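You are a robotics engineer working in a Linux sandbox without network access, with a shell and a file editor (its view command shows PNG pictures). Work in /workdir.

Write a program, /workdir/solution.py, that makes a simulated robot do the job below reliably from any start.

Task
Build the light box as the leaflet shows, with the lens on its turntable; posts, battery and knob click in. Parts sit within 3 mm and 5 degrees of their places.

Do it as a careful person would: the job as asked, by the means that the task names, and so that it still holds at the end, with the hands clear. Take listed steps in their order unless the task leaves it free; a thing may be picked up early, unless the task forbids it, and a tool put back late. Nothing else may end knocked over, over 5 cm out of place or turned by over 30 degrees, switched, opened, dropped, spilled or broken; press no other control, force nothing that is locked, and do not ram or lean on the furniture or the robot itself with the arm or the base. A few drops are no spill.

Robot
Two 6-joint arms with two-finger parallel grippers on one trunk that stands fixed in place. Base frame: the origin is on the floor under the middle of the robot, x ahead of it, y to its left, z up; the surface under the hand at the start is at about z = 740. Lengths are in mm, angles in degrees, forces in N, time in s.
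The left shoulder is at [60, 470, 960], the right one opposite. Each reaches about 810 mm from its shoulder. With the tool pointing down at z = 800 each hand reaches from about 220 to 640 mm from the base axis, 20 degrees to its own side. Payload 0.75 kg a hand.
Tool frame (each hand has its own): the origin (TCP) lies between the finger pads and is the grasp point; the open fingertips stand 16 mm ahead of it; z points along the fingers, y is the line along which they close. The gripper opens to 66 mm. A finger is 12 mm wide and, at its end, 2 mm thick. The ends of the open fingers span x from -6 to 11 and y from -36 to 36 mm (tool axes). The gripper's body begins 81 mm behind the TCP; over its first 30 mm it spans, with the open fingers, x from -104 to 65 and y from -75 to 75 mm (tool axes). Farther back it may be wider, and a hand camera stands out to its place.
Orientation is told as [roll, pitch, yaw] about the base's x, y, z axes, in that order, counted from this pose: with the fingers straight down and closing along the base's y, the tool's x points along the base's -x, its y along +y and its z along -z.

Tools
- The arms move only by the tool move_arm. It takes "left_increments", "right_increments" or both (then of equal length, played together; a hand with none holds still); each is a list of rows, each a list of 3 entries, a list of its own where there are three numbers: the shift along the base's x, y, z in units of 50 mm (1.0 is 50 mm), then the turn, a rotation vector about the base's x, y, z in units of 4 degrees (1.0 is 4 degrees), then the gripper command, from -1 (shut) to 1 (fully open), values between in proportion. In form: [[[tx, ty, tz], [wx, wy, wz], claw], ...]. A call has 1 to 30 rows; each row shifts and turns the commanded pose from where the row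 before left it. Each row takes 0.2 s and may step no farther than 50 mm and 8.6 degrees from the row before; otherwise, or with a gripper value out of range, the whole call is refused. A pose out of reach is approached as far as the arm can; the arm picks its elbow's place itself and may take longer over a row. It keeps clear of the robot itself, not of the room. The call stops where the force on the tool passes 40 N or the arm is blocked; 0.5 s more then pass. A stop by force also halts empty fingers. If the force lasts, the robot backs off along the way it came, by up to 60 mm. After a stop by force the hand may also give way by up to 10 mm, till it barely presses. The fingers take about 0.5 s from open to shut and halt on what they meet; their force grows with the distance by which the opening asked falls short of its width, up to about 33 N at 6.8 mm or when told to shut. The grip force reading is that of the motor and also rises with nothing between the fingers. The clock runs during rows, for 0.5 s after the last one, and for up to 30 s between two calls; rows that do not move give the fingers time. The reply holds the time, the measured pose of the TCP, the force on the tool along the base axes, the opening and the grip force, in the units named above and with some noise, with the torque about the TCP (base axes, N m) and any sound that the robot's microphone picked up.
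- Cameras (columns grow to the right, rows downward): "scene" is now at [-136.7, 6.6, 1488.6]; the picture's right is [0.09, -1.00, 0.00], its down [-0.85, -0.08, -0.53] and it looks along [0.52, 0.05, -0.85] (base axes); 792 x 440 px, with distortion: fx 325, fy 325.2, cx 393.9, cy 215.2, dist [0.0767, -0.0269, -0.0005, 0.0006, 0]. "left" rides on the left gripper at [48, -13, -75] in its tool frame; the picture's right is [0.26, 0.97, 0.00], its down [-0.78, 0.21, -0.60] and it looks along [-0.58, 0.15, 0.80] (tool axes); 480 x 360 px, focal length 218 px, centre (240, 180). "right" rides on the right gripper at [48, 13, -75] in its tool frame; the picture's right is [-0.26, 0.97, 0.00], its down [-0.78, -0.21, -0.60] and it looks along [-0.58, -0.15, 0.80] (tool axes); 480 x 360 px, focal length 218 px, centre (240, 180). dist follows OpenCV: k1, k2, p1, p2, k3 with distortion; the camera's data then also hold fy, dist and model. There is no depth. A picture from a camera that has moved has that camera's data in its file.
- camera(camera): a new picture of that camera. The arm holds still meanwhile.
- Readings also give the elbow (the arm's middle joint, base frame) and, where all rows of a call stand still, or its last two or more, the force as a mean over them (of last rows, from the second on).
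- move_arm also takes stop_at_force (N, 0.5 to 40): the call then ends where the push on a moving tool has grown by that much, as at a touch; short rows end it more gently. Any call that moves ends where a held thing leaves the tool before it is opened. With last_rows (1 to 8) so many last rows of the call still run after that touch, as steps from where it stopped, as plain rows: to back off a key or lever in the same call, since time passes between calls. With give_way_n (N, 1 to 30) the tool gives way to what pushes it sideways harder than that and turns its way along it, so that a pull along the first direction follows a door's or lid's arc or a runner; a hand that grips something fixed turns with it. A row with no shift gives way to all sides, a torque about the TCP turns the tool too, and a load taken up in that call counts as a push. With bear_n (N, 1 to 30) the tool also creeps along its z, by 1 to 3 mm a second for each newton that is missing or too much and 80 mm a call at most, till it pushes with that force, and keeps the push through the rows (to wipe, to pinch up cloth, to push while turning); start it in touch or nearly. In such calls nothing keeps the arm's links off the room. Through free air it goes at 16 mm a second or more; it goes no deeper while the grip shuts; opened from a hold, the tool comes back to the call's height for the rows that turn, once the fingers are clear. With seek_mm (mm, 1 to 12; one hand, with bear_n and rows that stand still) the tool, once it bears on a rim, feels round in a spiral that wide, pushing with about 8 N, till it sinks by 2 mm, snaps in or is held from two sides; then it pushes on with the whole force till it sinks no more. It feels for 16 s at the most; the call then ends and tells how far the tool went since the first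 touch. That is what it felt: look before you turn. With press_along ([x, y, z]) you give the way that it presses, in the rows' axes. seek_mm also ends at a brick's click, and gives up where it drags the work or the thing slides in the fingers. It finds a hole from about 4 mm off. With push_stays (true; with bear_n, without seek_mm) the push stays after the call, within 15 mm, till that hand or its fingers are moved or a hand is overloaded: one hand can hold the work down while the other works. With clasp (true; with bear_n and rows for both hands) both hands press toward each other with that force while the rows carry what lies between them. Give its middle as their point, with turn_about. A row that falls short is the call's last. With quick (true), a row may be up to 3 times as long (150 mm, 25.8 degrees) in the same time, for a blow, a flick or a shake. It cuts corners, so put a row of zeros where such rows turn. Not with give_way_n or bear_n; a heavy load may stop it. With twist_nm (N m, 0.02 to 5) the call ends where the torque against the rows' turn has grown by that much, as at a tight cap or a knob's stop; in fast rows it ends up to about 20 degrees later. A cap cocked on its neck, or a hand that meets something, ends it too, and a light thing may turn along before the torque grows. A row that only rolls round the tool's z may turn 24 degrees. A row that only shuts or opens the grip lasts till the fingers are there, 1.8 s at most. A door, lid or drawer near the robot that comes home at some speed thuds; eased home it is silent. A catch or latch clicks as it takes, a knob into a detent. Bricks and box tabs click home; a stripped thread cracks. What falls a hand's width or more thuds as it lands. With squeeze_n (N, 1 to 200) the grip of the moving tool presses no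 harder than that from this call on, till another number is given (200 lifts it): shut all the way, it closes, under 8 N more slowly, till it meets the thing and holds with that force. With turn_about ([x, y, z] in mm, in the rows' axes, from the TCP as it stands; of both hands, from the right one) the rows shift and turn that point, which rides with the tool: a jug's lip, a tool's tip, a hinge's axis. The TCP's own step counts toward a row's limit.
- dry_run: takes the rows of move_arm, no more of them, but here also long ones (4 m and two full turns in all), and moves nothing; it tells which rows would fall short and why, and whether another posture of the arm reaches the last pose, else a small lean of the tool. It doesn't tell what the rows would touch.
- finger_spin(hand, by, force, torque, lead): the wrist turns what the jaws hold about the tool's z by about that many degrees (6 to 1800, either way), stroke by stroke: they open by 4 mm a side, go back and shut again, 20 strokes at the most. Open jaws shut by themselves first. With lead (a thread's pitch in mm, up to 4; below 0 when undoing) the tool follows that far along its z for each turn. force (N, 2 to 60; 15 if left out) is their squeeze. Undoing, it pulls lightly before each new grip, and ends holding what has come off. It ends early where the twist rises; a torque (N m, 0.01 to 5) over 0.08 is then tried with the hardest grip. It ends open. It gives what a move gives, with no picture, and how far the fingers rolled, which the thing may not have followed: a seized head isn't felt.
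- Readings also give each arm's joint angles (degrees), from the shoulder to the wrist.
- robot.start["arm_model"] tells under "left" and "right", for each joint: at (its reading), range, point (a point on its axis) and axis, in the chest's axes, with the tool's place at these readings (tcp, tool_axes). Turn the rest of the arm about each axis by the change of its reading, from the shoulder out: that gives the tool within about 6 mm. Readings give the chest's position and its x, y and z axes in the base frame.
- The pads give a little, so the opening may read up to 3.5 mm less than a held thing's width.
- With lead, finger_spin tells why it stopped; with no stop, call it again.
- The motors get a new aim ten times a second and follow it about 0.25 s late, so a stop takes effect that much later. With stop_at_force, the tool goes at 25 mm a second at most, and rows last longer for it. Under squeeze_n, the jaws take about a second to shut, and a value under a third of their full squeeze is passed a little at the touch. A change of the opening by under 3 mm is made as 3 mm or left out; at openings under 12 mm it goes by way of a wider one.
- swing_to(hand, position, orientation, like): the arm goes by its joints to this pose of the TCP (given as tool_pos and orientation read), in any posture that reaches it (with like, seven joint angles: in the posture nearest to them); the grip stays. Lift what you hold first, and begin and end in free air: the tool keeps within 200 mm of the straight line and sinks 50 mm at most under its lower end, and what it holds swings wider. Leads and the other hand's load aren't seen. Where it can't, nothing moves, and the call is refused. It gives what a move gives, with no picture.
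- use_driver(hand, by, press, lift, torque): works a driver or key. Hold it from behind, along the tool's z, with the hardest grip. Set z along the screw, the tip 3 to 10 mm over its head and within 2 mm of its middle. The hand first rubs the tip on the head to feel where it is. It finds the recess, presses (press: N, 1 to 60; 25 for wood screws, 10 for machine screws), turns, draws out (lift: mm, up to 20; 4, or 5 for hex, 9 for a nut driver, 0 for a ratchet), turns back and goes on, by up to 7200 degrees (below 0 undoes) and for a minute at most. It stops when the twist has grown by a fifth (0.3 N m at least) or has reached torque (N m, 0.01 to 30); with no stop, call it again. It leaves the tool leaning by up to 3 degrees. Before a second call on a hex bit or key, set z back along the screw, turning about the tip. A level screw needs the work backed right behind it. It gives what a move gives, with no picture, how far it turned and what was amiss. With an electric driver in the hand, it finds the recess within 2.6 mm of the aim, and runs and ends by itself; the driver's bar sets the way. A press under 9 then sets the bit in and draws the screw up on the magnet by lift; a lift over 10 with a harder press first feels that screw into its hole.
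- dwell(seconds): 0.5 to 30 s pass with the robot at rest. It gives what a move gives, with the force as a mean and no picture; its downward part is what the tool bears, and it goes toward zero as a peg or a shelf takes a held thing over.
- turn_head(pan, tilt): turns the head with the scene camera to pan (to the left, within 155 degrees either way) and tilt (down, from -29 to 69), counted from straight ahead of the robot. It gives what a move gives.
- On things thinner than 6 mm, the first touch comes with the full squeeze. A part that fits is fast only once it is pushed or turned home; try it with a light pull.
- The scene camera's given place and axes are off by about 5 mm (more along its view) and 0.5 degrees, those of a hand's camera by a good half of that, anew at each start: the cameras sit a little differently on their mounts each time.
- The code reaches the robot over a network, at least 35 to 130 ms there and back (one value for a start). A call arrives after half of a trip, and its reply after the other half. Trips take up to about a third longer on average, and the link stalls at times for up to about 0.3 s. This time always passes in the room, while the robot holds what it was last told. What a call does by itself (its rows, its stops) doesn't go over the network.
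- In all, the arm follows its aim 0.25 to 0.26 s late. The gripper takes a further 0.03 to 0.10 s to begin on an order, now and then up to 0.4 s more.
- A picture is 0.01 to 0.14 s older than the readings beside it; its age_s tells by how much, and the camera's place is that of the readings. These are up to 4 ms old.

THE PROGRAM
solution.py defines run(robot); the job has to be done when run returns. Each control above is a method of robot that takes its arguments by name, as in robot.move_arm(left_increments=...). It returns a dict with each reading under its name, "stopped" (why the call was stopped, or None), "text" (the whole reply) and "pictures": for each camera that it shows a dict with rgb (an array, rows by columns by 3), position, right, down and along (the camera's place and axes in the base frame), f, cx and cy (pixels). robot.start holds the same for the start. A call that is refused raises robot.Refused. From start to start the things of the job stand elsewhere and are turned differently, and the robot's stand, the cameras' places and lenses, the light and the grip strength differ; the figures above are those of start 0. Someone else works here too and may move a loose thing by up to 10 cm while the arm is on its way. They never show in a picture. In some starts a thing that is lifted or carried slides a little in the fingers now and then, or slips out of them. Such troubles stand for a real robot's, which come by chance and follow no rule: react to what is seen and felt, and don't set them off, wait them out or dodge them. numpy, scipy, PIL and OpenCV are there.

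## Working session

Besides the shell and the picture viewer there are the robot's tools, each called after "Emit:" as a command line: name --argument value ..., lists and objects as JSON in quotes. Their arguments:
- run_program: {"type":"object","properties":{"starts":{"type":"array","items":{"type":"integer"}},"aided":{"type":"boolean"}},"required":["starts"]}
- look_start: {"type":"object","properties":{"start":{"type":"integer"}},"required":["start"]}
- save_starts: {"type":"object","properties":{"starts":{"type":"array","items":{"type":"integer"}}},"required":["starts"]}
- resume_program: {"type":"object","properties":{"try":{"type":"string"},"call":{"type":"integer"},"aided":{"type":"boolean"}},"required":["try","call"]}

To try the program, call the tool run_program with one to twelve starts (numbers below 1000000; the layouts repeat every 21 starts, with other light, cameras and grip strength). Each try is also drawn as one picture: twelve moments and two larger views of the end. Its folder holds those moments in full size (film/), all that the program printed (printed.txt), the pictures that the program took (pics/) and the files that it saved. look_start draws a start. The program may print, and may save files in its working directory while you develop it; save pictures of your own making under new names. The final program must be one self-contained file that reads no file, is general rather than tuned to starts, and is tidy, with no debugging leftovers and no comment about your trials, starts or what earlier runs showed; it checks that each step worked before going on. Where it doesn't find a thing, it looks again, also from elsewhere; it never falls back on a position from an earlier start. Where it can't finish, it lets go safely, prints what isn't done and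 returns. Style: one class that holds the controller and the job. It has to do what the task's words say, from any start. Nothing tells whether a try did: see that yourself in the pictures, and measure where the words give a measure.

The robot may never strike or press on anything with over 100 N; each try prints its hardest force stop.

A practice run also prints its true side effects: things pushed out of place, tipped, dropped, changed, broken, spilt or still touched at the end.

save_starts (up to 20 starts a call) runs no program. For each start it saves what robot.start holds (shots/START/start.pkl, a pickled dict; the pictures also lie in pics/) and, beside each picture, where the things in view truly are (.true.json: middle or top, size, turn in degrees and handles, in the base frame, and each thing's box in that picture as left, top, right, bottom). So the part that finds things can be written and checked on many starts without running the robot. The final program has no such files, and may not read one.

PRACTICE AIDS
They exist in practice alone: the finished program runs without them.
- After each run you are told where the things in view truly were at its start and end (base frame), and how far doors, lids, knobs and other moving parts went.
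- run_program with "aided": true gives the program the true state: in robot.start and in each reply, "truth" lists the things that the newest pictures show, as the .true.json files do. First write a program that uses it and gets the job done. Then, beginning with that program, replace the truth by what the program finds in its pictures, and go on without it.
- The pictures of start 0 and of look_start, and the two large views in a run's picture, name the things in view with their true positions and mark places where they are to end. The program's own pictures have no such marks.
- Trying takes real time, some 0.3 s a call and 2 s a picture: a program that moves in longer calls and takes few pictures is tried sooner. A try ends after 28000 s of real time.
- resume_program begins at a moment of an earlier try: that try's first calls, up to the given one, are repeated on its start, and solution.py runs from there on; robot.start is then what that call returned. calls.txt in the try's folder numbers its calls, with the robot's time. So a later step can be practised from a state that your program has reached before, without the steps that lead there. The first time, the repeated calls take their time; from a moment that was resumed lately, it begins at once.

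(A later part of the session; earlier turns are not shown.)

View /tmp/o.png

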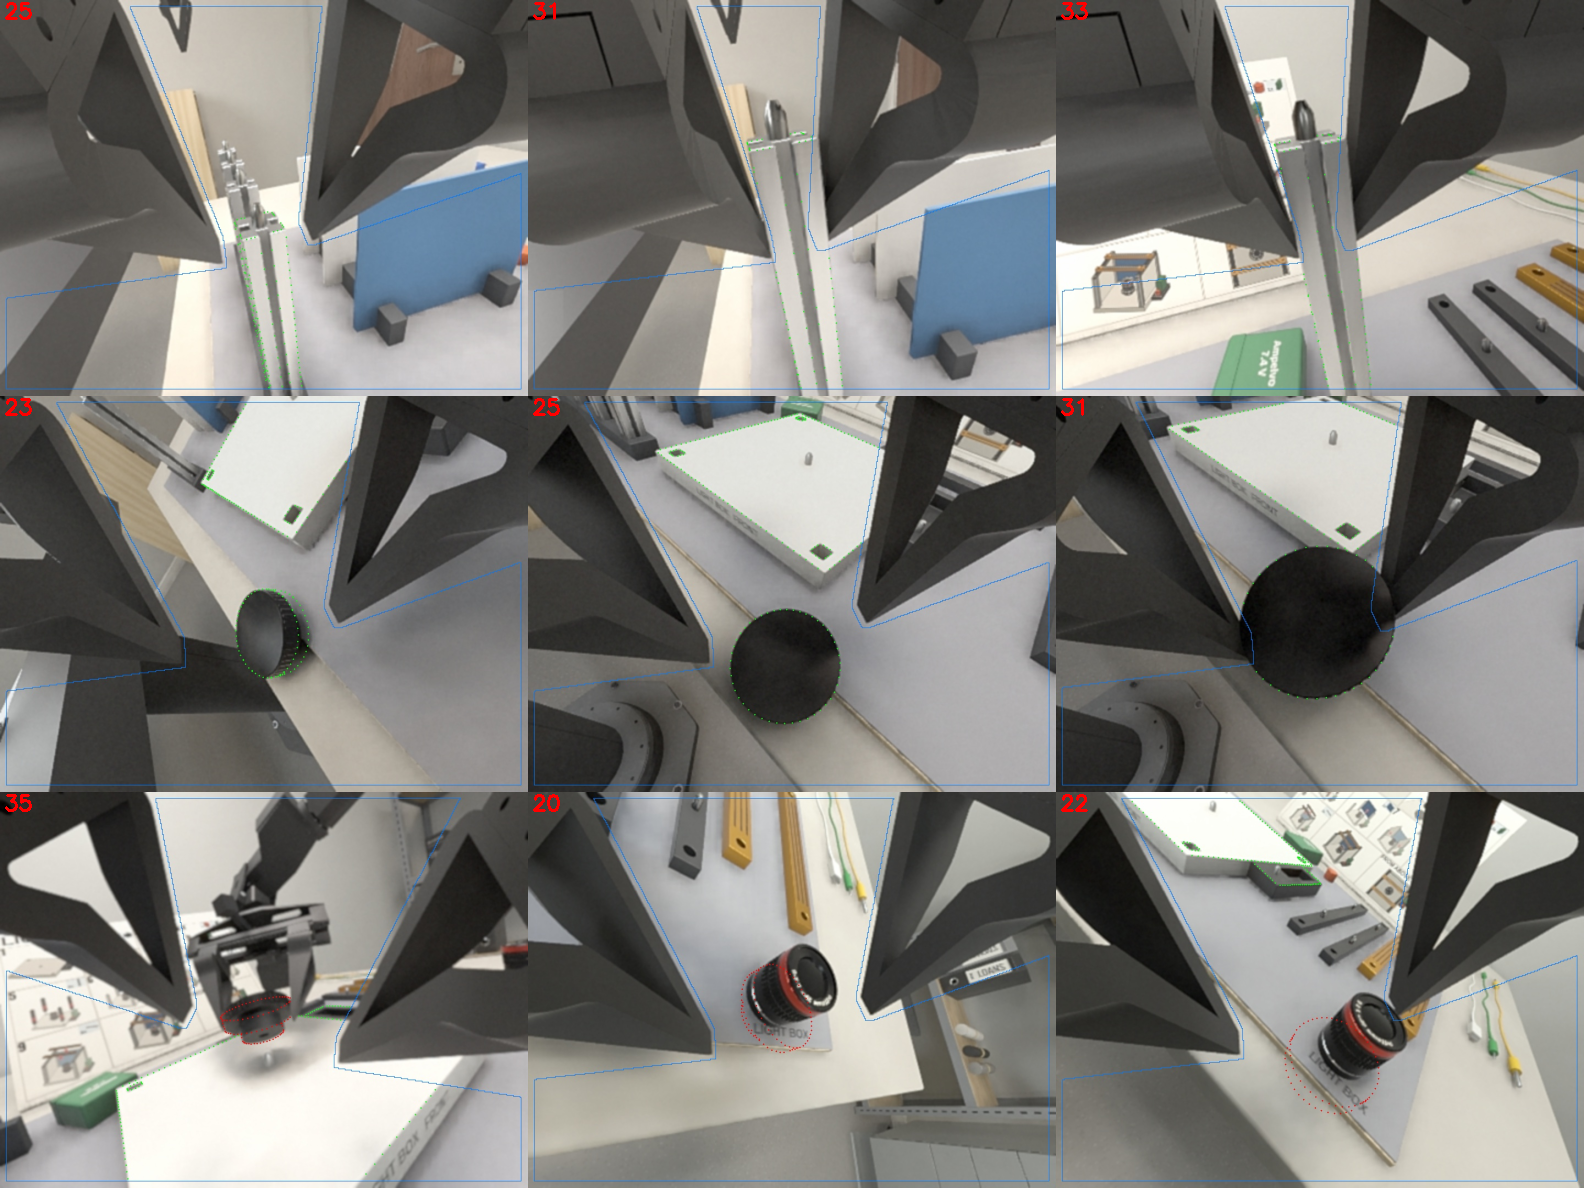

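```bash
cd /workdir; wc -l src/*.py; cat src/1_geometry.py src/2_kit.py
```

```text
  325 src/1_geometry.py
  152 src/2_kit.py
  130 src/3_pictures.py
  302 src/4_belief.py
  293 src/5_planning.py
  145 src/6_moving.py
  528 src/7_job.py
 1875 total
"""Builds the light box in the leaflet's order.

Every thing is a model with edges and solids. A Kalman filter fits the edges to the pictures and so
finds the parts, their seat in the fingers and the arms' own errors. Grips, viewpoints and paths are
searched against the solids. Lengths are in mm, angles in degrees, forces in N.
"""
from types import SimpleNamespace as Record

import cv2
import numpy as np
from scipy.optimize import linprog, lsq_linear
from scipy.sparse.csgraph import dijkstra
from scipy.spatial.transform import Rotation

# ---------------------------------------------------------------- frames

X, Y, Z = np.eye(3)
RAD = np.pi / 180


def frame(position=(0, 0, 0), axes=np.eye(3)):
    position, axes = np.asarray(position, float), np.asarray(axes, float)
    T = np.zeros(np.broadcast_shapes(position.shape[:-1], axes.shape[:-2]) + (4, 4))
    T[..., :3, :3], T[..., :3, 3], T[..., 3, 3] = axes, position, 1
    return T


def shift(x=0, y=0, z=0):
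    return frame(np.stack(np.broadcast_arrays(x, y, z), -1))


def spin(axis, angle):
    K = np.cross(np.eye(3), axis)
    angle = np.asarray(angle, float)[..., None, None] * RAD
    return frame(axes=np.eye(3) + np.sin(angle) * K + (1 - np.cos(angle)) * (K @ K))


def twist(step):
    """The frame that a shift and a rotation vector (six numbers) lead to."""
    step = np.asarray(step, float)
    return frame(step[..., :3], Rotation.from_rotvec(step[..., 3:] * RAD).as_matrix())


def untwist(T):
    return np.concatenate([T[..., :3, 3], Rotation.from_matrix(T[..., :3, :3]).as_rotvec() / RAD], -1)


def inv(T):
    back = np.swapaxes(T[..., :3, :3], -1, -2)
    return frame(-(back @ T[..., :3, 3:])[..., 0], back)


def put(T, points):
    return np.asarray(points, float) @ np.swapaxes(T[..., :3, :3], -1, -2) + T[..., None, :3, 3]


def adjoint(T):
    """Carries a small step of the frame T into the frame in which T is given."""
    R = T[:3, :3]
    return np.block([[R, np.cross(np.eye(3), T[:3, 3]) @ R * RAD], [np.zeros((3, 3)), R]])


def norm(v):
    return np.linalg.norm(v, axis=-1)


def unit(v):
    v = np.asarray(v, float)
    return v / np.maximum(norm(v), 1e-9)[..., None]


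def dot(a, b):
    return np.sum(a * b, -1)


def grid(*ranges):
    return np.stack(np.meshgrid(*ranges, indexing="ij"), -1).reshape(-1, len(ranges)).astype(float)


def each(A, B):
    """All products of a frame of A and a frame of B."""
    return (A.reshape(-1, 1, 4, 4) @ B.reshape(1, -1, 4, 4)).reshape(-1, 4, 4)


def pointing(azimuth, tilt, roll=0):
    """Tool axes with the fingers tilted from straight down toward an azimuth."""
    return spin(Z, azimuth) @ spin(Y, 180 - np.asarray(tilt, float)) @ spin(Z, roll)


# ---------------------------------------------------------------- the robot

UPPER_ARM, FOREARM, HAND = np.hypot(60, 300), 300.0, 200.0
ELBOW_KINK = np.arctan2(60, 300) / RAD
LOWEST_JOINTS = np.array([-60, -90, 25, -168, 13, -168])
HIGHEST_JOINTS = np.array([150, 66, 160, 168, 116, 168])
JOINT_AXES = (Z, Y, Y, Z, Y, Z)
LEVERS = np.array([9, 9, 7, 3.5, 4, 2.5])  # mm that a degree of each joint moves the hand
STIFFNESS = np.array([8, 4.5, 6.5, 2, 2.2, 1])  # N m per degree
WIDEST = 66.0
PAD = np.array([3.5, 0, 9])  # middle between the pads, in the tool frame
TIP = np.array([4, 0, 16.5])
STAND_OFF = 45.0
PARKED = np.array([12.0, -21, 113, 0, 88, 12])


def links(side, q):
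    """The frames of the six joints; the last one is the tool's."""
    waist = shift(60, -470 * side, 960) @ spin(Z, side * q[..., 0])
    shoulder = waist @ spin(Y, q[..., 1])
    elbow = shoulder @ shift(60, 0, 300) @ spin(Y, q[..., 2])
    roll = elbow @ shift(z=FOREARM) @ spin(Z, side * q[..., 3])
    wrist = roll @ spin(Y, q[..., 4])
    return waist, shoulder, elbow, roll, wrist, wrist @ spin(Z, side * q[..., 5]) @ shift(z=HAND)


def joints_for(side, T):
    """Joint angles for tool frames; out of reach they are those of the stretched arm."""
    wrist = T[..., :3, 3] - HAND * T[..., :3, 2] - [60, -470 * side, 960]
    reach = np.clip(norm(wrist), 20, UPPER_ARM + FOREARM - 1e-3)
    azimuth = np.arctan2(wrist[..., 1], wrist[..., 0]) / RAD
    pitch = np.arctan2(norm(wrist[..., :2]), wrist[..., 2]) / RAD
    lift = np.arccos((UPPER_ARM**2 + reach**2 - FOREARM**2) / (2 * UPPER_ARM * reach)) / RAD
    bend = np.arccos((reach**2 - UPPER_ARM**2 - FOREARM**2) / (2 * UPPER_ARM * FOREARM)) / RAD
    M = spin(Y, lift - pitch - bend) @ spin(Z, -azimuth) @ T
    return np.stack([side * azimuth, pitch - lift - ELBOW_KINK, bend + ELBOW_KINK,
                     side * np.arctan2(M[..., 1, 2], M[..., 0, 2]) / RAD,
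                     np.arccos(np.clip(M[..., 2, 2], -1, 1)) / RAD,
                     side * np.arctan2(M[..., 2, 1], -M[..., 2, 0]) / RAD], -1)


def joint_steps(side, q, into):
    """The step of the frame `into` that a degree of each joint makes, as columns."""
    back = inv(into)
    return np.stack([adjoint(back @ link)[:, 3:] @ axis * (side if axis is Z else 1)
                     for link, axis in zip(links(side, q), JOINT_AXES)], 1)


def outreach(q):
    """How far the wrist stands out from the shoulder, which has to bear it."""
    return (UPPER_ARM * np.sin((q[..., 1] + ELBOW_KINK) * RAD) + FOREARM * np.sin((q[..., 1] + q[..., 2]) * RAD))[..., None]


def slack(q):
    """Half the band in which friction holds each joint."""
    return [0.14, 0, 0.47, 0.2, 0.26, 0.1] + outreach(q) * [0, 0.00195, 0, 0, 0, 0]


def sag(q):
    """How far the middle of that band lies from the joint's order."""
    return outreach(q) * [0, 0.0022, 0.0014, 0, 0, 0]


def strides(side, q):
    """The steps between postures, as shares of the most that one row may take."""
    tools = links(side, q)[-1]
    steps = untwist(inv(tools[:-1]) @ tools[1:])
    return np.maximum(norm(steps[:, :3]) / 50, norm(steps[:, 3:]) / 8.6)


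def paced(side, path):
    """One posture for each row along a path of postures, slow near its corners."""
    rows = []
    for a, b in zip(path, path[1:]):
        q = np.linspace(a, b, 41)
        steps = strides(side, q)
        gone = np.cumsum(steps)
        speed = np.minimum(0.2 + 0.8 * np.minimum(gone, gone[-1] - gone), 0.72)
        times = np.maximum(steps / speed, np.abs(b - a).max() / 360)
        times = np.r_[0, np.cumsum(times + 1e-6)]
        shares = np.interp(np.linspace(0, times[-1], 1 + int(np.ceil(times[-1])))[1:], times, np.linspace(0, 1, 41))
        rows.append(a + shares[:, None] * (b - a))
    return np.vstack(rows)


def camera_mount(side):
    axes = [[-0.2561 * side, -0.7759, -0.5767], [0.9666, -0.2055 * side, -0.1528 * side], [0, -0.5965, 0.8026]]
    return frame([48.3, 12.8 * side, -74.5], Rotation.from_matrix(axes).as_matrix())


def hand_balls(side):
    """Balls that fill the shut hand: x, y, z, radius, and the way that each goes as it opens."""
    balls = []
    for z in (15, 10.5, 4, -4, -14, -27, -43, -60):
        back = (16.5 - z) / 66
        radius = 1 + 12 * back
        balls += [(x, way * (6 * back + radius), z, radius, way)
                  for x in (-1 - 24 * back + radius, 9 + 13 * back - radius) for way in (-1, 1)]
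    balls += [(17, 20 * way, -66, 17, way) for way in (-1, 1)]
    balls += [(x, y, -94, 16, 0) for x in (-20, 7) for y in range(-63, 64, 21)]
    balls += [(52, 13 * side, -84, 14, 0), (32, 6 * side, -95, 11, 0), (-55, 0, -115, 25, 0), (-85, 0, -108, 27, 0),
              (-98, 0, -126, 28, 0), (0, 0, -128, 27, 0), (0, 0, -165, 36, 0), (0, 0, -200, 40, 0)]
    return np.array(balls, float)


# Corners of a finger, y counted outward from its pad: the tip, the two long edges, the root.
FINGER = np.array([(8.7, 0.36, 17.1), (-1, 0, 15.9), (-25.9, 6.8, -52.1), (20, 28.4, -42.7)])
FINGER_ROOT = np.array([(33, 8, -54), (33, 40, -54), (-35, 9, -78), (-20, 50, -78), (20, 5, -66)])


def finger_edges(gap):
    rows = []
    for way in (-1, 1):
        corners = (FINGER + [0, gap / 2, 0]) * [1, way, 1]
        inside = corners.mean(0) + [0, 10 * way, -10]
        for a, b, count, first, last in ((0, 1, 4, 0.2, 0.8), (1, 2, 14, 0.05, 0.9), (0, 3, 10, 0.04, 0.6)):
            along = unit(corners[b] - corners[a])
            for point in np.linspace(corners[a], corners[b], 101)[np.linspace(100 * first, 100 * last, count, dtype=int)]:
                rows.append(np.r_[point, along, along, unit(point - inside), DARKER])
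    return np.array(rows)


# ---------------------------------------------------------------- shapes
# An edge row is a point, its tangent, the normals of the two faces that meet there, and a mark:
# the first face is brighter or darker than what lies beyond, either may be, or the surface is curved
# and shows an edge only in outline. A solid is a middle, half sizes, and whether it is round.

BRIGHTER, DARKER, PLAIN, CURVED = 1, -1, 0, 2


def line(a, b, face, beyond, mark=PLAIN, step=5.0):
    a, b = np.array(a, float), np.array(b, float)
    count = max(3, round(norm(b - a) / step))
    points = a + (b - a) * (np.arange(count)[:, None] + 1) / (count + 1)
    return np.hstack([points, np.tile(np.r_[unit(b - a), face, beyond, mark], (count, 1))])


def rim(x0, x1, y0, y1, z, face=Z, mark=PLAIN, hole=False, step=5.0):
    corners = [(x0, y0, z), (x1, y0, z), (x1, y1, z), (x0, y1, z), (x0, y0, z)]
    return np.vstack([line(a, b, face, -out if hole else out, mark, step)
                      for a, b, out in zip(corners, corners[1:], (-Y, X, Y, -X))])


def box_edges(x, y, z0, z1, step=5.0):
    uprights = [line((a * x, b * y, z0), (a * x, b * y, z1), a * X, b * Y, step=step) for a in (-1, 1) for b in (-1, 1)]
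    return np.vstack([rim(-x, x, -y, y, z1, step=step), rim(-x, x, -y, y, z0, -Z, step=step)] + uprights)


def circle(radius, z, face=Z, mark=PLAIN, hole=False, x=0, y=0):
    count = int(np.clip(2.5 * radius, 10, 48))
    turns = spin(Z, np.arange(count) * 360 / count)
    out, along = turns[:, :3, 0], turns[:, :3, 1]
    return np.hstack([out * radius + [x, y, z], along, np.tile(face, (count, 1)), -out if hole else out,
                      np.full((count, 1), mark)])


def barrel(radius, z0, z1, x=0, y=0):
    rows = []
    for turn in spin(Z, np.arange(0, 360, 15)):
        out, along = turn[:3, 0], turn[:3, 1] * np.tan(7.5 * RAD)
        foot = out * radius + [x, y, 0]
        rows.append(line(foot + z0 * Z, foot + z1 * Z, unit(out + along), unit(out - along), CURVED, 3))
    return np.vstack(rows)


def moved(T, edges):
    turned = [edges[:, k:k + 3] @ T[:3, :3].T for k in (3, 6, 9)]
    return np.hstack([put(T, edges[:, :3])] + turned + [edges[:, 12:]])


def block(x0, x1, y0, y1, z0, z1):
    return (x0 + x1) / 2, (y0 + y1) / 2, (z0 + z1) / 2, (x1 - x0) / 2, (y1 - y0) / 2, (z1 - z0) / 2, 0


def drum(radius, z0, z1, x=0, y=0):
    return x, y, (z0 + z1) / 2, radius, radius, (z1 - z0) / 2, 1


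def filling(solids):
    """Balls (x, y, z, radius) that roughly fill solids."""
    balls = []
    for solid in solids:
        half, least = solid[3:6], solid[3:6].min()
        ranges = [np.linspace(least - h, h - least, 1 + int(np.ceil((h - least) / 10))) for h in half]
        centres = grid(*ranges)
        if solid[6]:
            centres[:, :2] *= np.minimum(1, (half[0] - least) / np.maximum(norm(centres[:, :2]), 1e-6))[:, None]
        balls.append(np.c_[centres + solid[:3], np.full(len(centres), 1.15 * least)])
    return np.vstack(balls)


def arrange(placed):
    """Packs (frame, solids) pairs for the distance and ray tests."""
    back = inv(np.concatenate([T @ frame(solids[:, :3]) for T, solids in placed])).astype(np.float32)
    sizes = np.vstack([solids for _, solids in placed]).astype(np.float32)
    return Record(axes=back[:, :3, :3].transpose(1, 2, 0), origin=back[:, :3, 3].T, half=sizes[:, 3:6].T,
                  round=sizes[:, 6] > 0)


def distance(points, room):
    """From each point to the nearest solid; negative inside."""
    flat = points.reshape(-1, 3).astype(np.float32)
    nearest = np.empty(len(flat))
    for at in range(0, len(flat), 2000):
        x, y, z = (np.abs(flat[at:at + 2000] @ axes + origin) for axes, origin in zip(room.axes, room.origin))
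        x[:, room.round] = np.hypot(x[:, room.round], y[:, room.round])
        y[:, room.round] = 0
        x, y, z = x - room.half[0], y - room.half[1], z - room.half[2]
        inside = np.minimum(np.maximum(np.maximum(x, y), z).min(1), 0)
        outside = np.maximum(x, 0)**2 + np.maximum(y, 0)**2 + np.maximum(z, 0)**2
        nearest[at:at + 2000] = np.sqrt(outside.min(1)) + inside
    return nearest.reshape(points.shape[:-1])


def hidden(eyes, points, room, balls):
    """Whether solids or balls stand between eyes and points."""
    eyes, points = np.broadcast_arrays(eyes, points)
    shape = points.shape[:-1]
    start, ray = points.reshape(-1, 3), (eyes - points).reshape(-1, 3)
    length, ray = norm(ray)[:, None], unit(ray)
    o = [start @ axes + origin for axes, origin in zip(room.axes, room.origin)]
    d = [ray @ axes + 1e-9 for axes in room.axes]
    half = room.half - 0.4
    enter = [(-np.sign(d[k]) * half[k] - o[k]) / d[k] for k in range(3)]
    leave = [(np.sign(d[k]) * half[k] - o[k]) / d[k] for k in range(3)]
    a, b = d[0]**2 + d[1]**2, o[0] * d[0] + o[1] * d[1]
    chord = np.sqrt(np.maximum(b * b - a * (o[0]**2 + o[1]**2 - half[0]**2), 0))
    first = np.maximum(np.where(room.round, (-b - chord) / a, np.maximum(enter[0], enter[1])), enter[2])
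    last = np.minimum(np.where(room.round, (-b + chord) / a, np.minimum(leave[0], leave[1])), leave[2])
    behind = ((first < last) & (first > 0) & (first < length)).any(1)
    along = ray @ balls[:, :3].T - dot(ray, start)[:, None]
    apart = dot(balls[:, :3], balls[:, :3]) - 2 * start @ balls[:, :3].T + dot(start, start)[:, None] - along**2
    behind |= ((along > 0) & (along < length) & (apart < balls[:, 3]**2)).any(1)
    return behind.reshape(shape)


# ---------------------------------------------------------------- the kit
# The deck's frame lies on its top at the centre pin, x toward the leaflet. A part's frame lies at its
# foot, z up as it is built in.

DECK_HEIGHT, TABLE_TOP, BOARD_TOP = 768.0, -28.0, -20.0
WORK_AREA = grid(np.arange(-210, 270, 3), np.arange(-500, 460, 3))
SEARCH_PLACES = [(160, 220), (160, 80), (160, -120), (20, 150), (-120, -280), (60, -300), (-140, 0), (20, 300)]
BOARD_MIDDLE = (15, 10, 0)
NEAREST_DECK = 378.0  # any nearer, and the board would meet the robot's stand
LEFTMOST_DECK = 40.0
HANDY_DECK = 440.0  # here both arms reach all round the deck with bent elbows
SPAN, POST_HEIGHT, RAIL_HEIGHT, TURNTABLE_TOP = 95.0, 140.0, 12.0, 26.0
SHAFT, POCKET = (-11.0, -134.0, 0.0), (37.0, -134.0, -11.0)
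CORNERS = [(SPAN, -SPAN), (SPAN, SPAN), (-SPAN, -SPAN), (-SPAN, SPAN)]
DECK_SOLIDS = np.array([
    block(-160, 200, -400, 400, -60, BOARD_TOP), block(-110, 110, -110, 110, -40, 0),
    block(-29, 74, -155, -100, -40, 0), block(-121, -89, 144, 366, -40, -2), block(-3, 13, 181, 339, -40, 5),
    block(107, 123, 181, 339, -40, 5), drum(3.5, -5, 13), drum(3, -5, 10, *SHAFT[:2])])
DECK_EDGES = np.vstack(
    [rim(-110, 110, -110, 110, 0, mark=BRIGHTER, step=6)]
    + [rim(x - 6.3, x + 6.3, y - 6.3, y + 6.3, 0, mark=BRIGHTER, hole=True) for x, y in CORNERS]
    + [line((-29, -155, 0), (74, -155, 0), Z, -Y), line((-29, -155, 0), (-29, -112, 0), Z, -X),
       line((74, -155, 0), (74, -112, 0), Z, X)])
LEAFLET = shift(222, 0, TABLE_TOP) @ spin(Y, 27), np.array([block(0, 60, -200, 300, 0, 330)])
SURROUNDINGS = np.array([block(-500, 1500, -1200, 1200, 500, 740), block(-500, 195, -700, 700, 500, 810)]
                        + [drum(r, 700, top, 60, y) for r, top in ((130, 830), (60, 980)) for y in (-470, 470)])


def pinches(points, closing, width, cost):
    """Grips at points of a part, closing along one of its axes and coming from all round that axis."""
    along = X if closing is Z else -Z
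    turns = frame(axes=np.c_[np.cross(closing, along), closing, along]) @ spin(Z, [0, 180])
    frames = each(frame(points), each(turns, spin(Y, np.arange(0, 360, 7.5)))) @ frame(-PAD)
    return frames, np.full(len(frames), float(width)), cost(put(frames, [PAD])[:, 0], frames[:, :3, 2])


def kind(name, solids, edges, grips, turns, tint=(0, 0, 0), **traits):
    """A sort of part. It fits in `turns` ways round its z, goes into its place over the last `entry` mm, if its `feet`
    are within `play`, bears a `shove` where it sticks, and lies about in one of its `rests`."""
    solids = np.array(solids, float)
    frames, widths, costs = (np.concatenate(column) for column in zip(*grips))
    balls = hand_balls(1)
    balls[:, 3] += np.where(balls[:, 4] == 0, 5, -0.5)
    points = put(frames, balls[:, :3] + (widths[:, None] / 2 * balls[:, 4])[..., None] * Y)
    keep = (distance(points, arrange([(frame(), solids)])) > balls[:, 3]).all(1)
    if turns > 1:
        keep &= frames[:, :3, 1].sum(1) > 0
    defaults = dict(colour=None, clicks=False, set_down=False, rise=25.0, rests=[frame()], feet=np.zeros((1, 3)),
                    play=2.0, shove=12, under=None, nearest=120, sights=circle(solids[0, 3] + 2, 2)[:, :3])
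    return Record(name=name, solids=solids, edges=np.vstack(edges), balls=filling(solids), tint=unit(tint),
                  grips=frames[keep], widths=widths[keep], costs=costs[keep], middle=solids[0, :3],
                  turns=spin(Z, np.arange(turns) * 360 / turns), **{**defaults, **traits})


def slant(direction):
    return np.arccos(np.clip(-direction[:, 2], -1, 1)) / RAD


def post_edges():
    side = [line((10, 10, 0), (10, 10, POST_HEIGHT), X, Y), line((6, 6, -14), (6, 6, 0), X, Y, step=3)]
    for way in (-1, 1):
        side += [line((10, 2.6 * way, 0), (10, 2.6 * way, POST_HEIGHT), X, -way * Y, BRIGHTER, 10),
                 line((10, 2.6 * way, 0), (10, 10 * way, 0), -Z, X),
                 line((10, 2.6 * way, POST_HEIGHT), (10, 10 * way, POST_HEIGHT), Z, X)]
    return [moved(turn, np.vstack(side)) for turn in spin(Z, [0, 90, 180, 270])]


def beam(name, half_length, half_width, height, pins, **traits):
    holes = [circle(4.25, height, mark=BRIGHTER, hole=True, x=x) for x in (-SPAN, SPAN)]
    return kind(name, [block(-half_length, half_length, -half_width, half_width, 0, height)]
                + [drum(3, height - 1, height + 11, x) for x in pins],
                [box_edges(half_length, half_width, 0, height)] + holes,
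                [pinches(grid(np.arange(-84, 85, 12), [0], [10]), Y, 2 * half_width,
                         lambda at, way: (at[:, 0] / 35)**2 + (slant(way) / 60)**2)], 2, entry=11.0,
                feet=grid([-SPAN, SPAN], [0], [0]), play=2.4, nearest=170, sights=grid([-95, -60, 0, 60, 95], [-13, 13], [-12, 6]), **traits)


def panel(name, **traits):
    points = np.vstack([grid(np.arange(-72, 73, 12), [0], [125]), grid([-77, 77], [0], [35, 65, 95])])
    return kind(name, [block(-89, 89, -1.5, 1.5, 0, 137)], [box_edges(89, 1.5, 0, 137, 6)],
                [pinches(points, Y, 3, lambda at, way: (at[:, 0] / 40)**2 + (slant(way) / 70)**2)], 2,
                entry=POST_HEIGHT, rise=150.0, nearest=170, sights=grid([-85, -45, 0, 45, 85], [-3, 3], [0, 30]),
                feet=grid([-87, 87], [0], [0]), play=1.3, shove=6, under=POST, **traits)


TURNTABLE = kind("turntable", [drum(29, 13.5, 24), drum(17.5, 0, 14)],
                 [circle(29, 24), circle(29, 13.5, -Z), barrel(29, 13.5, 24), circle(17.5, 0.3, -Z), barrel(17.5, 0, 13)],
                 [pinches([(0, 0, 19)], Y, 58, lambda at, way: (slant(way) / 40)**2)], 24, (-1, -1, -1),
                 colour="dark", entry=11.0, set_down=True)
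LENS = kind("lens", [drum(24.4, 0, 46)], [circle(24.2, 44.2), circle(24.4, 37.5, mark=BRIGHTER), barrel(24.4, 14, 34)],
            [pinches([(0, 0, 28), (0, 0, 36)], Y, 49, lambda at, way: (slant(way) / 40)**2)], 24, (-1, -1, -1),
            colour="red ring", under=TURNTABLE, entry=0.0, set_down=True)
KNOB = kind("knob", [drum(11, 0, 18)], [circle(11, 18), circle(11, 0, -Z), barrel(11, 0, 18)],
            [pinches([(0, 0, 12)], Y, 22, lambda at, way: (slant(way) / 40)**2)], 24, (1, -0.3, -0.7),
            colour="orange", entry=10.0, clicks=True, set_down=True)
BATTERY = kind("battery", [block(-28, 28, -13, 13, 0, 64)], [box_edges(27.1, 12.4, 0.9, 63.1, 4)],
               [pinches(grid([0], [0, -4], [18, 32, 46]), X, 56, lambda at, way: (at[:, 2] / 16 - 2)**2 - at[:, 1] / 4),
                pinches(grid([0], [0], [32, 50]), Y, 26, lambda at, way: (slant(way) / 60)**2),
                pinches(grid([-12, 0, 12], [-5], [32]), Z, 64, lambda at, way: 7 + np.abs(at[:, 0]) / 12)], 1, (-1, 0.6, -0.4),
               colour="green", entry=11.0, clicks=True, set_down=True, rise=35.0, rests=[spin(X, -90)])
POST = kind("post", [block(-10, 10, -10, 10, 0, POST_HEIGHT), block(-6, 6, -6, 6, -16, 1),
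                     drum(3.1, POST_HEIGHT - 1, POST_HEIGHT + 11)], post_edges(),
            [pinches(grid([0], [0], [45, 65, 85, 105, 125]), Y, 20,
                     lambda at, way: ((at[:, 2] - 100) / 50)**2 + ((slant(way) - 50) / 35)**2)], 4,
            entry=16.0, clicks=True, rise=40.0, feet=grid([0], [0], [-16]), sights=grid([-11, 11], [-11, 11], [-20, 0, 30]))
BACKDROP = panel("backdrop", tint=(-1, -0.2, 0.6))
DIFFUSER = panel("diffuser")
RAIL = beam("rail", 106, 9, RAIL_HEIGHT, (-50, 50), tint=(-1, -1, -1), colour="dark", under=POST)
BAR = beam("light bar", 107, 11, 13, (), tint=(0.6, 0.2, -1), colour="gold", under=RAIL)

# The leaflet's steps: a sort of part and its place on the deck.
STEPS = ([(TURNTABLE, shift(z=TURNTABLE_TOP - 24)), (LENS, shift(z=TURNTABLE_TOP)), (KNOB, frame(SHAFT)), (BATTERY, frame(POCKET))]
         + [(POST, shift(x, y)) for x, y in CORNERS]
         + [(BACKDROP, shift(SPAN) @ spin(Z, 90)), (DIFFUSER, shift(y=-SPAN)), (DIFFUSER, shift(y=SPAN))]
         + [(RAIL, shift(0, y, POST_HEIGHT)) for y in (SPAN, -SPAN)]
         + [(BAR, shift(x, 0, POST_HEIGHT + RAIL_HEIGHT) @ spin(Z, 90)) for x in (50, -50)])
# Where the racks on the work board hold their parts.
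RACKED = ([(POST, shift(-105, y, -2)) for y in (165, 225, 285, 345)] + [(BACKDROP, shift(60, 200, -17))]
          + [(DIFFUSER, shift(60, y, -17)) for y in (260, 320)])


def ground(points):
    """Height of table, board, deck or rack under points in the deck's frame."""
    solids = DECK_SOLIDS[DECK_SOLIDS[:, 6] == 0]
    over = (np.abs(points[..., None, :2] - solids[:, :2]) <= solids[:, 3:5]).all(-1)
    return np.where(over, solids[:, 2] + solids[:, 5], TABLE_TOP).max(-1)


def skin(solids, step=3.0):
    """Points spread through solids, out to their surfaces."""
    points = []
    for solid in solids:
        inner = grid(*[np.linspace(-h, h, 2 + int(2 * h / step)) for h in solid[3:6]])
        if solid[6]:
            inner[:, :2] *= np.minimum(1, solid[3] / np.maximum(norm(inner[:, :2]), 1e-6))[:, None]
        points.append(inner + solid[:3])
    return np.vstack(points)


def settled(sort, T):
    """The pose in which a part comes to rest from T, and whether it lies near a step in the ground."""
    points = put(T, skin(sort.solids))
    points = points[points[:, 2] < points[:, 2].min() + 1]
    middle = put(T, [sort.middle])[0]
    lever = points[:, :2] - middle[:2]
    rise, along_x, along_y = linprog([1, 0, 0], -np.c_[np.ones(len(points)), lever], points[:, 2] - ground(points),
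                                     bounds=[(None, None), (-0.4, 0.4), (-0.4, 0.4)]).x
    about = frame(np.r_[middle[:2], points[:, 2].min()])
    uneven = np.ptp(ground(points[:, None] + grid([-4, 4], [-4, 4], [0]))) > 0
    return about @ twist([0, 0, rise, along_y / RAD, -along_x / RAD, 0]) @ inv(about) @ T, uneven
```

```bash
cd /workdir; cat src/3_pictures.py
```

```text
# ---------------------------------------------------------------- pictures

HUES = {"orange": (0.72, 0.45), "gold": (0.33, 0.9), "green": (-0.5, 0.3), "red": (0.8, 0.1)}


def project(view, points):
    """Pixels of points in the camera's frame."""
    depth = np.maximum(points[..., 2], 1.0)
    x, y = points[..., 0] / depth, points[..., 1] / depth
    if view.dist is not None:
        k1, k2, p1, p2, k3 = view.dist
        r = np.minimum(x * x + y * y, 2.5)
        gain = 1 + r * (k1 + r * (k2 + r * k3))
        x, y = x * gain + 2 * p1 * x * y + p2 * (r + 2 * x * x), y * gain + p1 * (r + 2 * y * y) + 2 * p2 * x * y
    return np.stack([x, y], -1) * view.focal + view.centre


def sample(image, pixels):
    """The image at pixels of any shape; zero outside it."""
    flat = pixels.reshape(-1, 2).astype(np.float32)
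    padded = np.vstack([flat, np.zeros((-len(flat) % 1024 + 1024, 2), np.float32)]).reshape(-1, 1024, 2)
    values = cv2.remap(image, padded, None, cv2.INTER_LINEAR)
    return values.reshape((-1,) + image.shape[2:])[:len(flat)].reshape(pixels.shape[:-1] + image.shape[2:])


def blank_out(mask, pixels):
    hull = cv2.convexHull(np.clip(pixels, -4000, 4000).round().astype(np.int32))
    cv2.fillConvexPoly(mask, hull, 0)


def facing(eye, edges):
    """Which edge rows show toward an eye, and which of them are outline."""
    toward = unit(eye - edges[:, :3])
    a, b = dot(toward, edges[:, 6:9]), dot(toward, edges[:, 9:12])
    outline = (a > 0) != (b > 0)
    return np.where(edges[:, 12] == CURVED, outline, np.maximum(a, b) > 0.05), outline


def marks(view, T, edges, tint):
    """Pixels of edge rows, the direction across them, and the step in colour expected that way."""
    outline = facing(inv(T)[:3, 3], edges)[1]
    signed = np.abs(edges[:, 12]) == 1
    inward = np.where(signed[:, None], -edges[:, 9:12], -edges[:, 6:9] - edges[:, 9:12])
    pixels, ahead, inner = (project(view, put(T, edges[:, :3] + 0.2 * d)) for d in (0, edges[:, 3:6], inward))
    across = unit(ahead - pixels)[:, ::-1] * [-1, 1]
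    across *= np.where(dot(across, inner - pixels) < 0, -1, 1)[:, None]
    return pixels, across, np.where(signed[:, None], edges[:, 12:] * unit([1, 1, 1]), outline[:, None] * tint)


def contrast(difference, expected):
    return np.where(expected.any(-1), dot(difference, expected), norm(difference)) / np.sqrt(3)


def pixel_steps(view, T, points, across):
    """How far each pixel goes across its edge for a step of the body."""
    pixels = project(view, put(T, points))
    slope = np.stack([dot(project(view, put(T, points + 0.1 * d)) - pixels, across) / 0.1 for d in (X, Y, Z)], 1)
    return np.hstack([slope, np.cross(points, slope) * RAD])


def nearest_steps(view, pixels, across, expected, reach):
    """Offset and strength of the likeliest step in colour within reach of each pixel."""
    offsets = np.arange(-reach - 1, reach + 1.01, 0.5)
    along = across[:, ::-1] * [1, -1]
    where = pixels[:, None] + offsets[:, None] * across[:, None]
    profile = sum(sample(view.image, where + k * along[:, None]) for k in (-1, 0, 1)) / 3
    strength = contrast(profile[:, 2:] - profile[:, :-2], expected[:, None])
    before, here, after = strength[:, :-2], strength[:, 1:-1], strength[:, 2:]
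    peaks = (here >= before) & (here > after) & (here > 2)
    merit = np.where(peaks, np.sqrt(np.abs(here)) * np.exp(-0.5 * (offsets[2:-2] / (0.8 * reach))**2), 0)
    best = np.arange(len(pixels)), merit.argmax(1)
    a, b, c = before[best], here[best], after[best]
    found = merit[best] > 0
    return np.where(found, offsets[best[1] + 2] + 0.25 * (a - c) / np.minimum(a - 2 * b + c, -1e-6), 0), b * found


def search_edges(view, T, edges, tint, cov, random):
    """The step of the body, among those that cov allows, that lays its edges best on the picture."""
    edges = edges[::1 + len(edges) // 90]
    pixels, across, expected = marks(view, T, edges, tint)
    root = np.linalg.cholesky(cov)
    spread = np.sqrt(np.mean(norm(pixel_steps(view, T, edges[:, :3], across) @ root)**2))
    best, scale = np.zeros((1, 6)), 1.3
    while spread * scale > 1.2:
        blur = np.clip(spread * scale / 5, 1, 4)
        image = cv2.GaussianBlur(view.image, (0, 0), blur)
        count = 2500 if spread * scale > 4 else 700
        tries = np.vstack([best, best[random.integers(len(best), size=count)] + scale * random.normal(size=(count, 6))])
        pixels = project(view, put(T @ twist(tries @ root.T), edges[:, :3]))
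        step = contrast(sample(image, pixels + blur * across) - sample(image, pixels - blur * across), expected)
        merit = (step / (np.abs(step) + 15) * sample(view.free, pixels)).mean(1) - 0.003 * dot(tries, tries)
        best, scale = tries[np.argsort(-merit)[:12]], scale / 2.5
    return best[0] @ root.T


def fit_edges(view, T, edges, tint, cov, step):
    """Refines a step of the body. Gives it with its covariance and the share of edge rows that were met."""
    prior = np.linalg.inv(cov)
    for reach in (4, 3, 2, 2):
        now = T @ twist(step)
        pixels, across, expected = marks(view, now, edges, tint)
        offset, strength = nearest_steps(view, pixels, across, expected, reach)
        strength *= sample(view.free, pixels) > 0.99
        J, change = pixel_steps(view, now, edges[:, :3], across), np.zeros(6)
        for width in np.array([0.6, 0.4, 0.25, 0.25]) * reach:
            weight = np.minimum(strength / 10, 1) / (1 + ((offset - J @ change) / width)**2)**2 / 0.7**2
            information = prior + J.T @ (J * weight[:, None])
            change = np.linalg.solve(information, J.T @ (weight * offset) - prior @ step)
        step = untwist(twist(step) @ twist(change))
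    return step, np.linalg.inv(information), np.mean((strength > 3) & (np.abs(offset - J @ change) < 0.8))


def likeness(view, colour):
    """From 0 to 1, how much each pixel has the colour of a part."""
    brightness = view.image.mean(2)
    bright = view.image[(brightness > np.median(brightness)) & (view.image.max(2) < 250)]
    logs = np.log((view.image + 12) / (np.median(bright, 0) + 12))
    chroma = logs[..., :2] - logs[..., 1:]

    def hue(name):
        aim = np.array(HUES[name])
        return np.clip(3 * chroma @ aim / dot(aim, aim) - 0.6, 0, 1) * np.clip((unit(chroma) @ unit(aim) - 0.85) / 0.1, 0, 1)

    dark = np.clip(-logs.max(2) / 0.7, 0, 1)
    if colour == "red ring":
        red = hue("red")
        return (np.maximum(dark, red) * cv2.dilate(red, np.ones((view.span, view.span)))).astype(np.float32)
    return (dark if colour == "dark" else hue(colour)).astype(np.float32)
```

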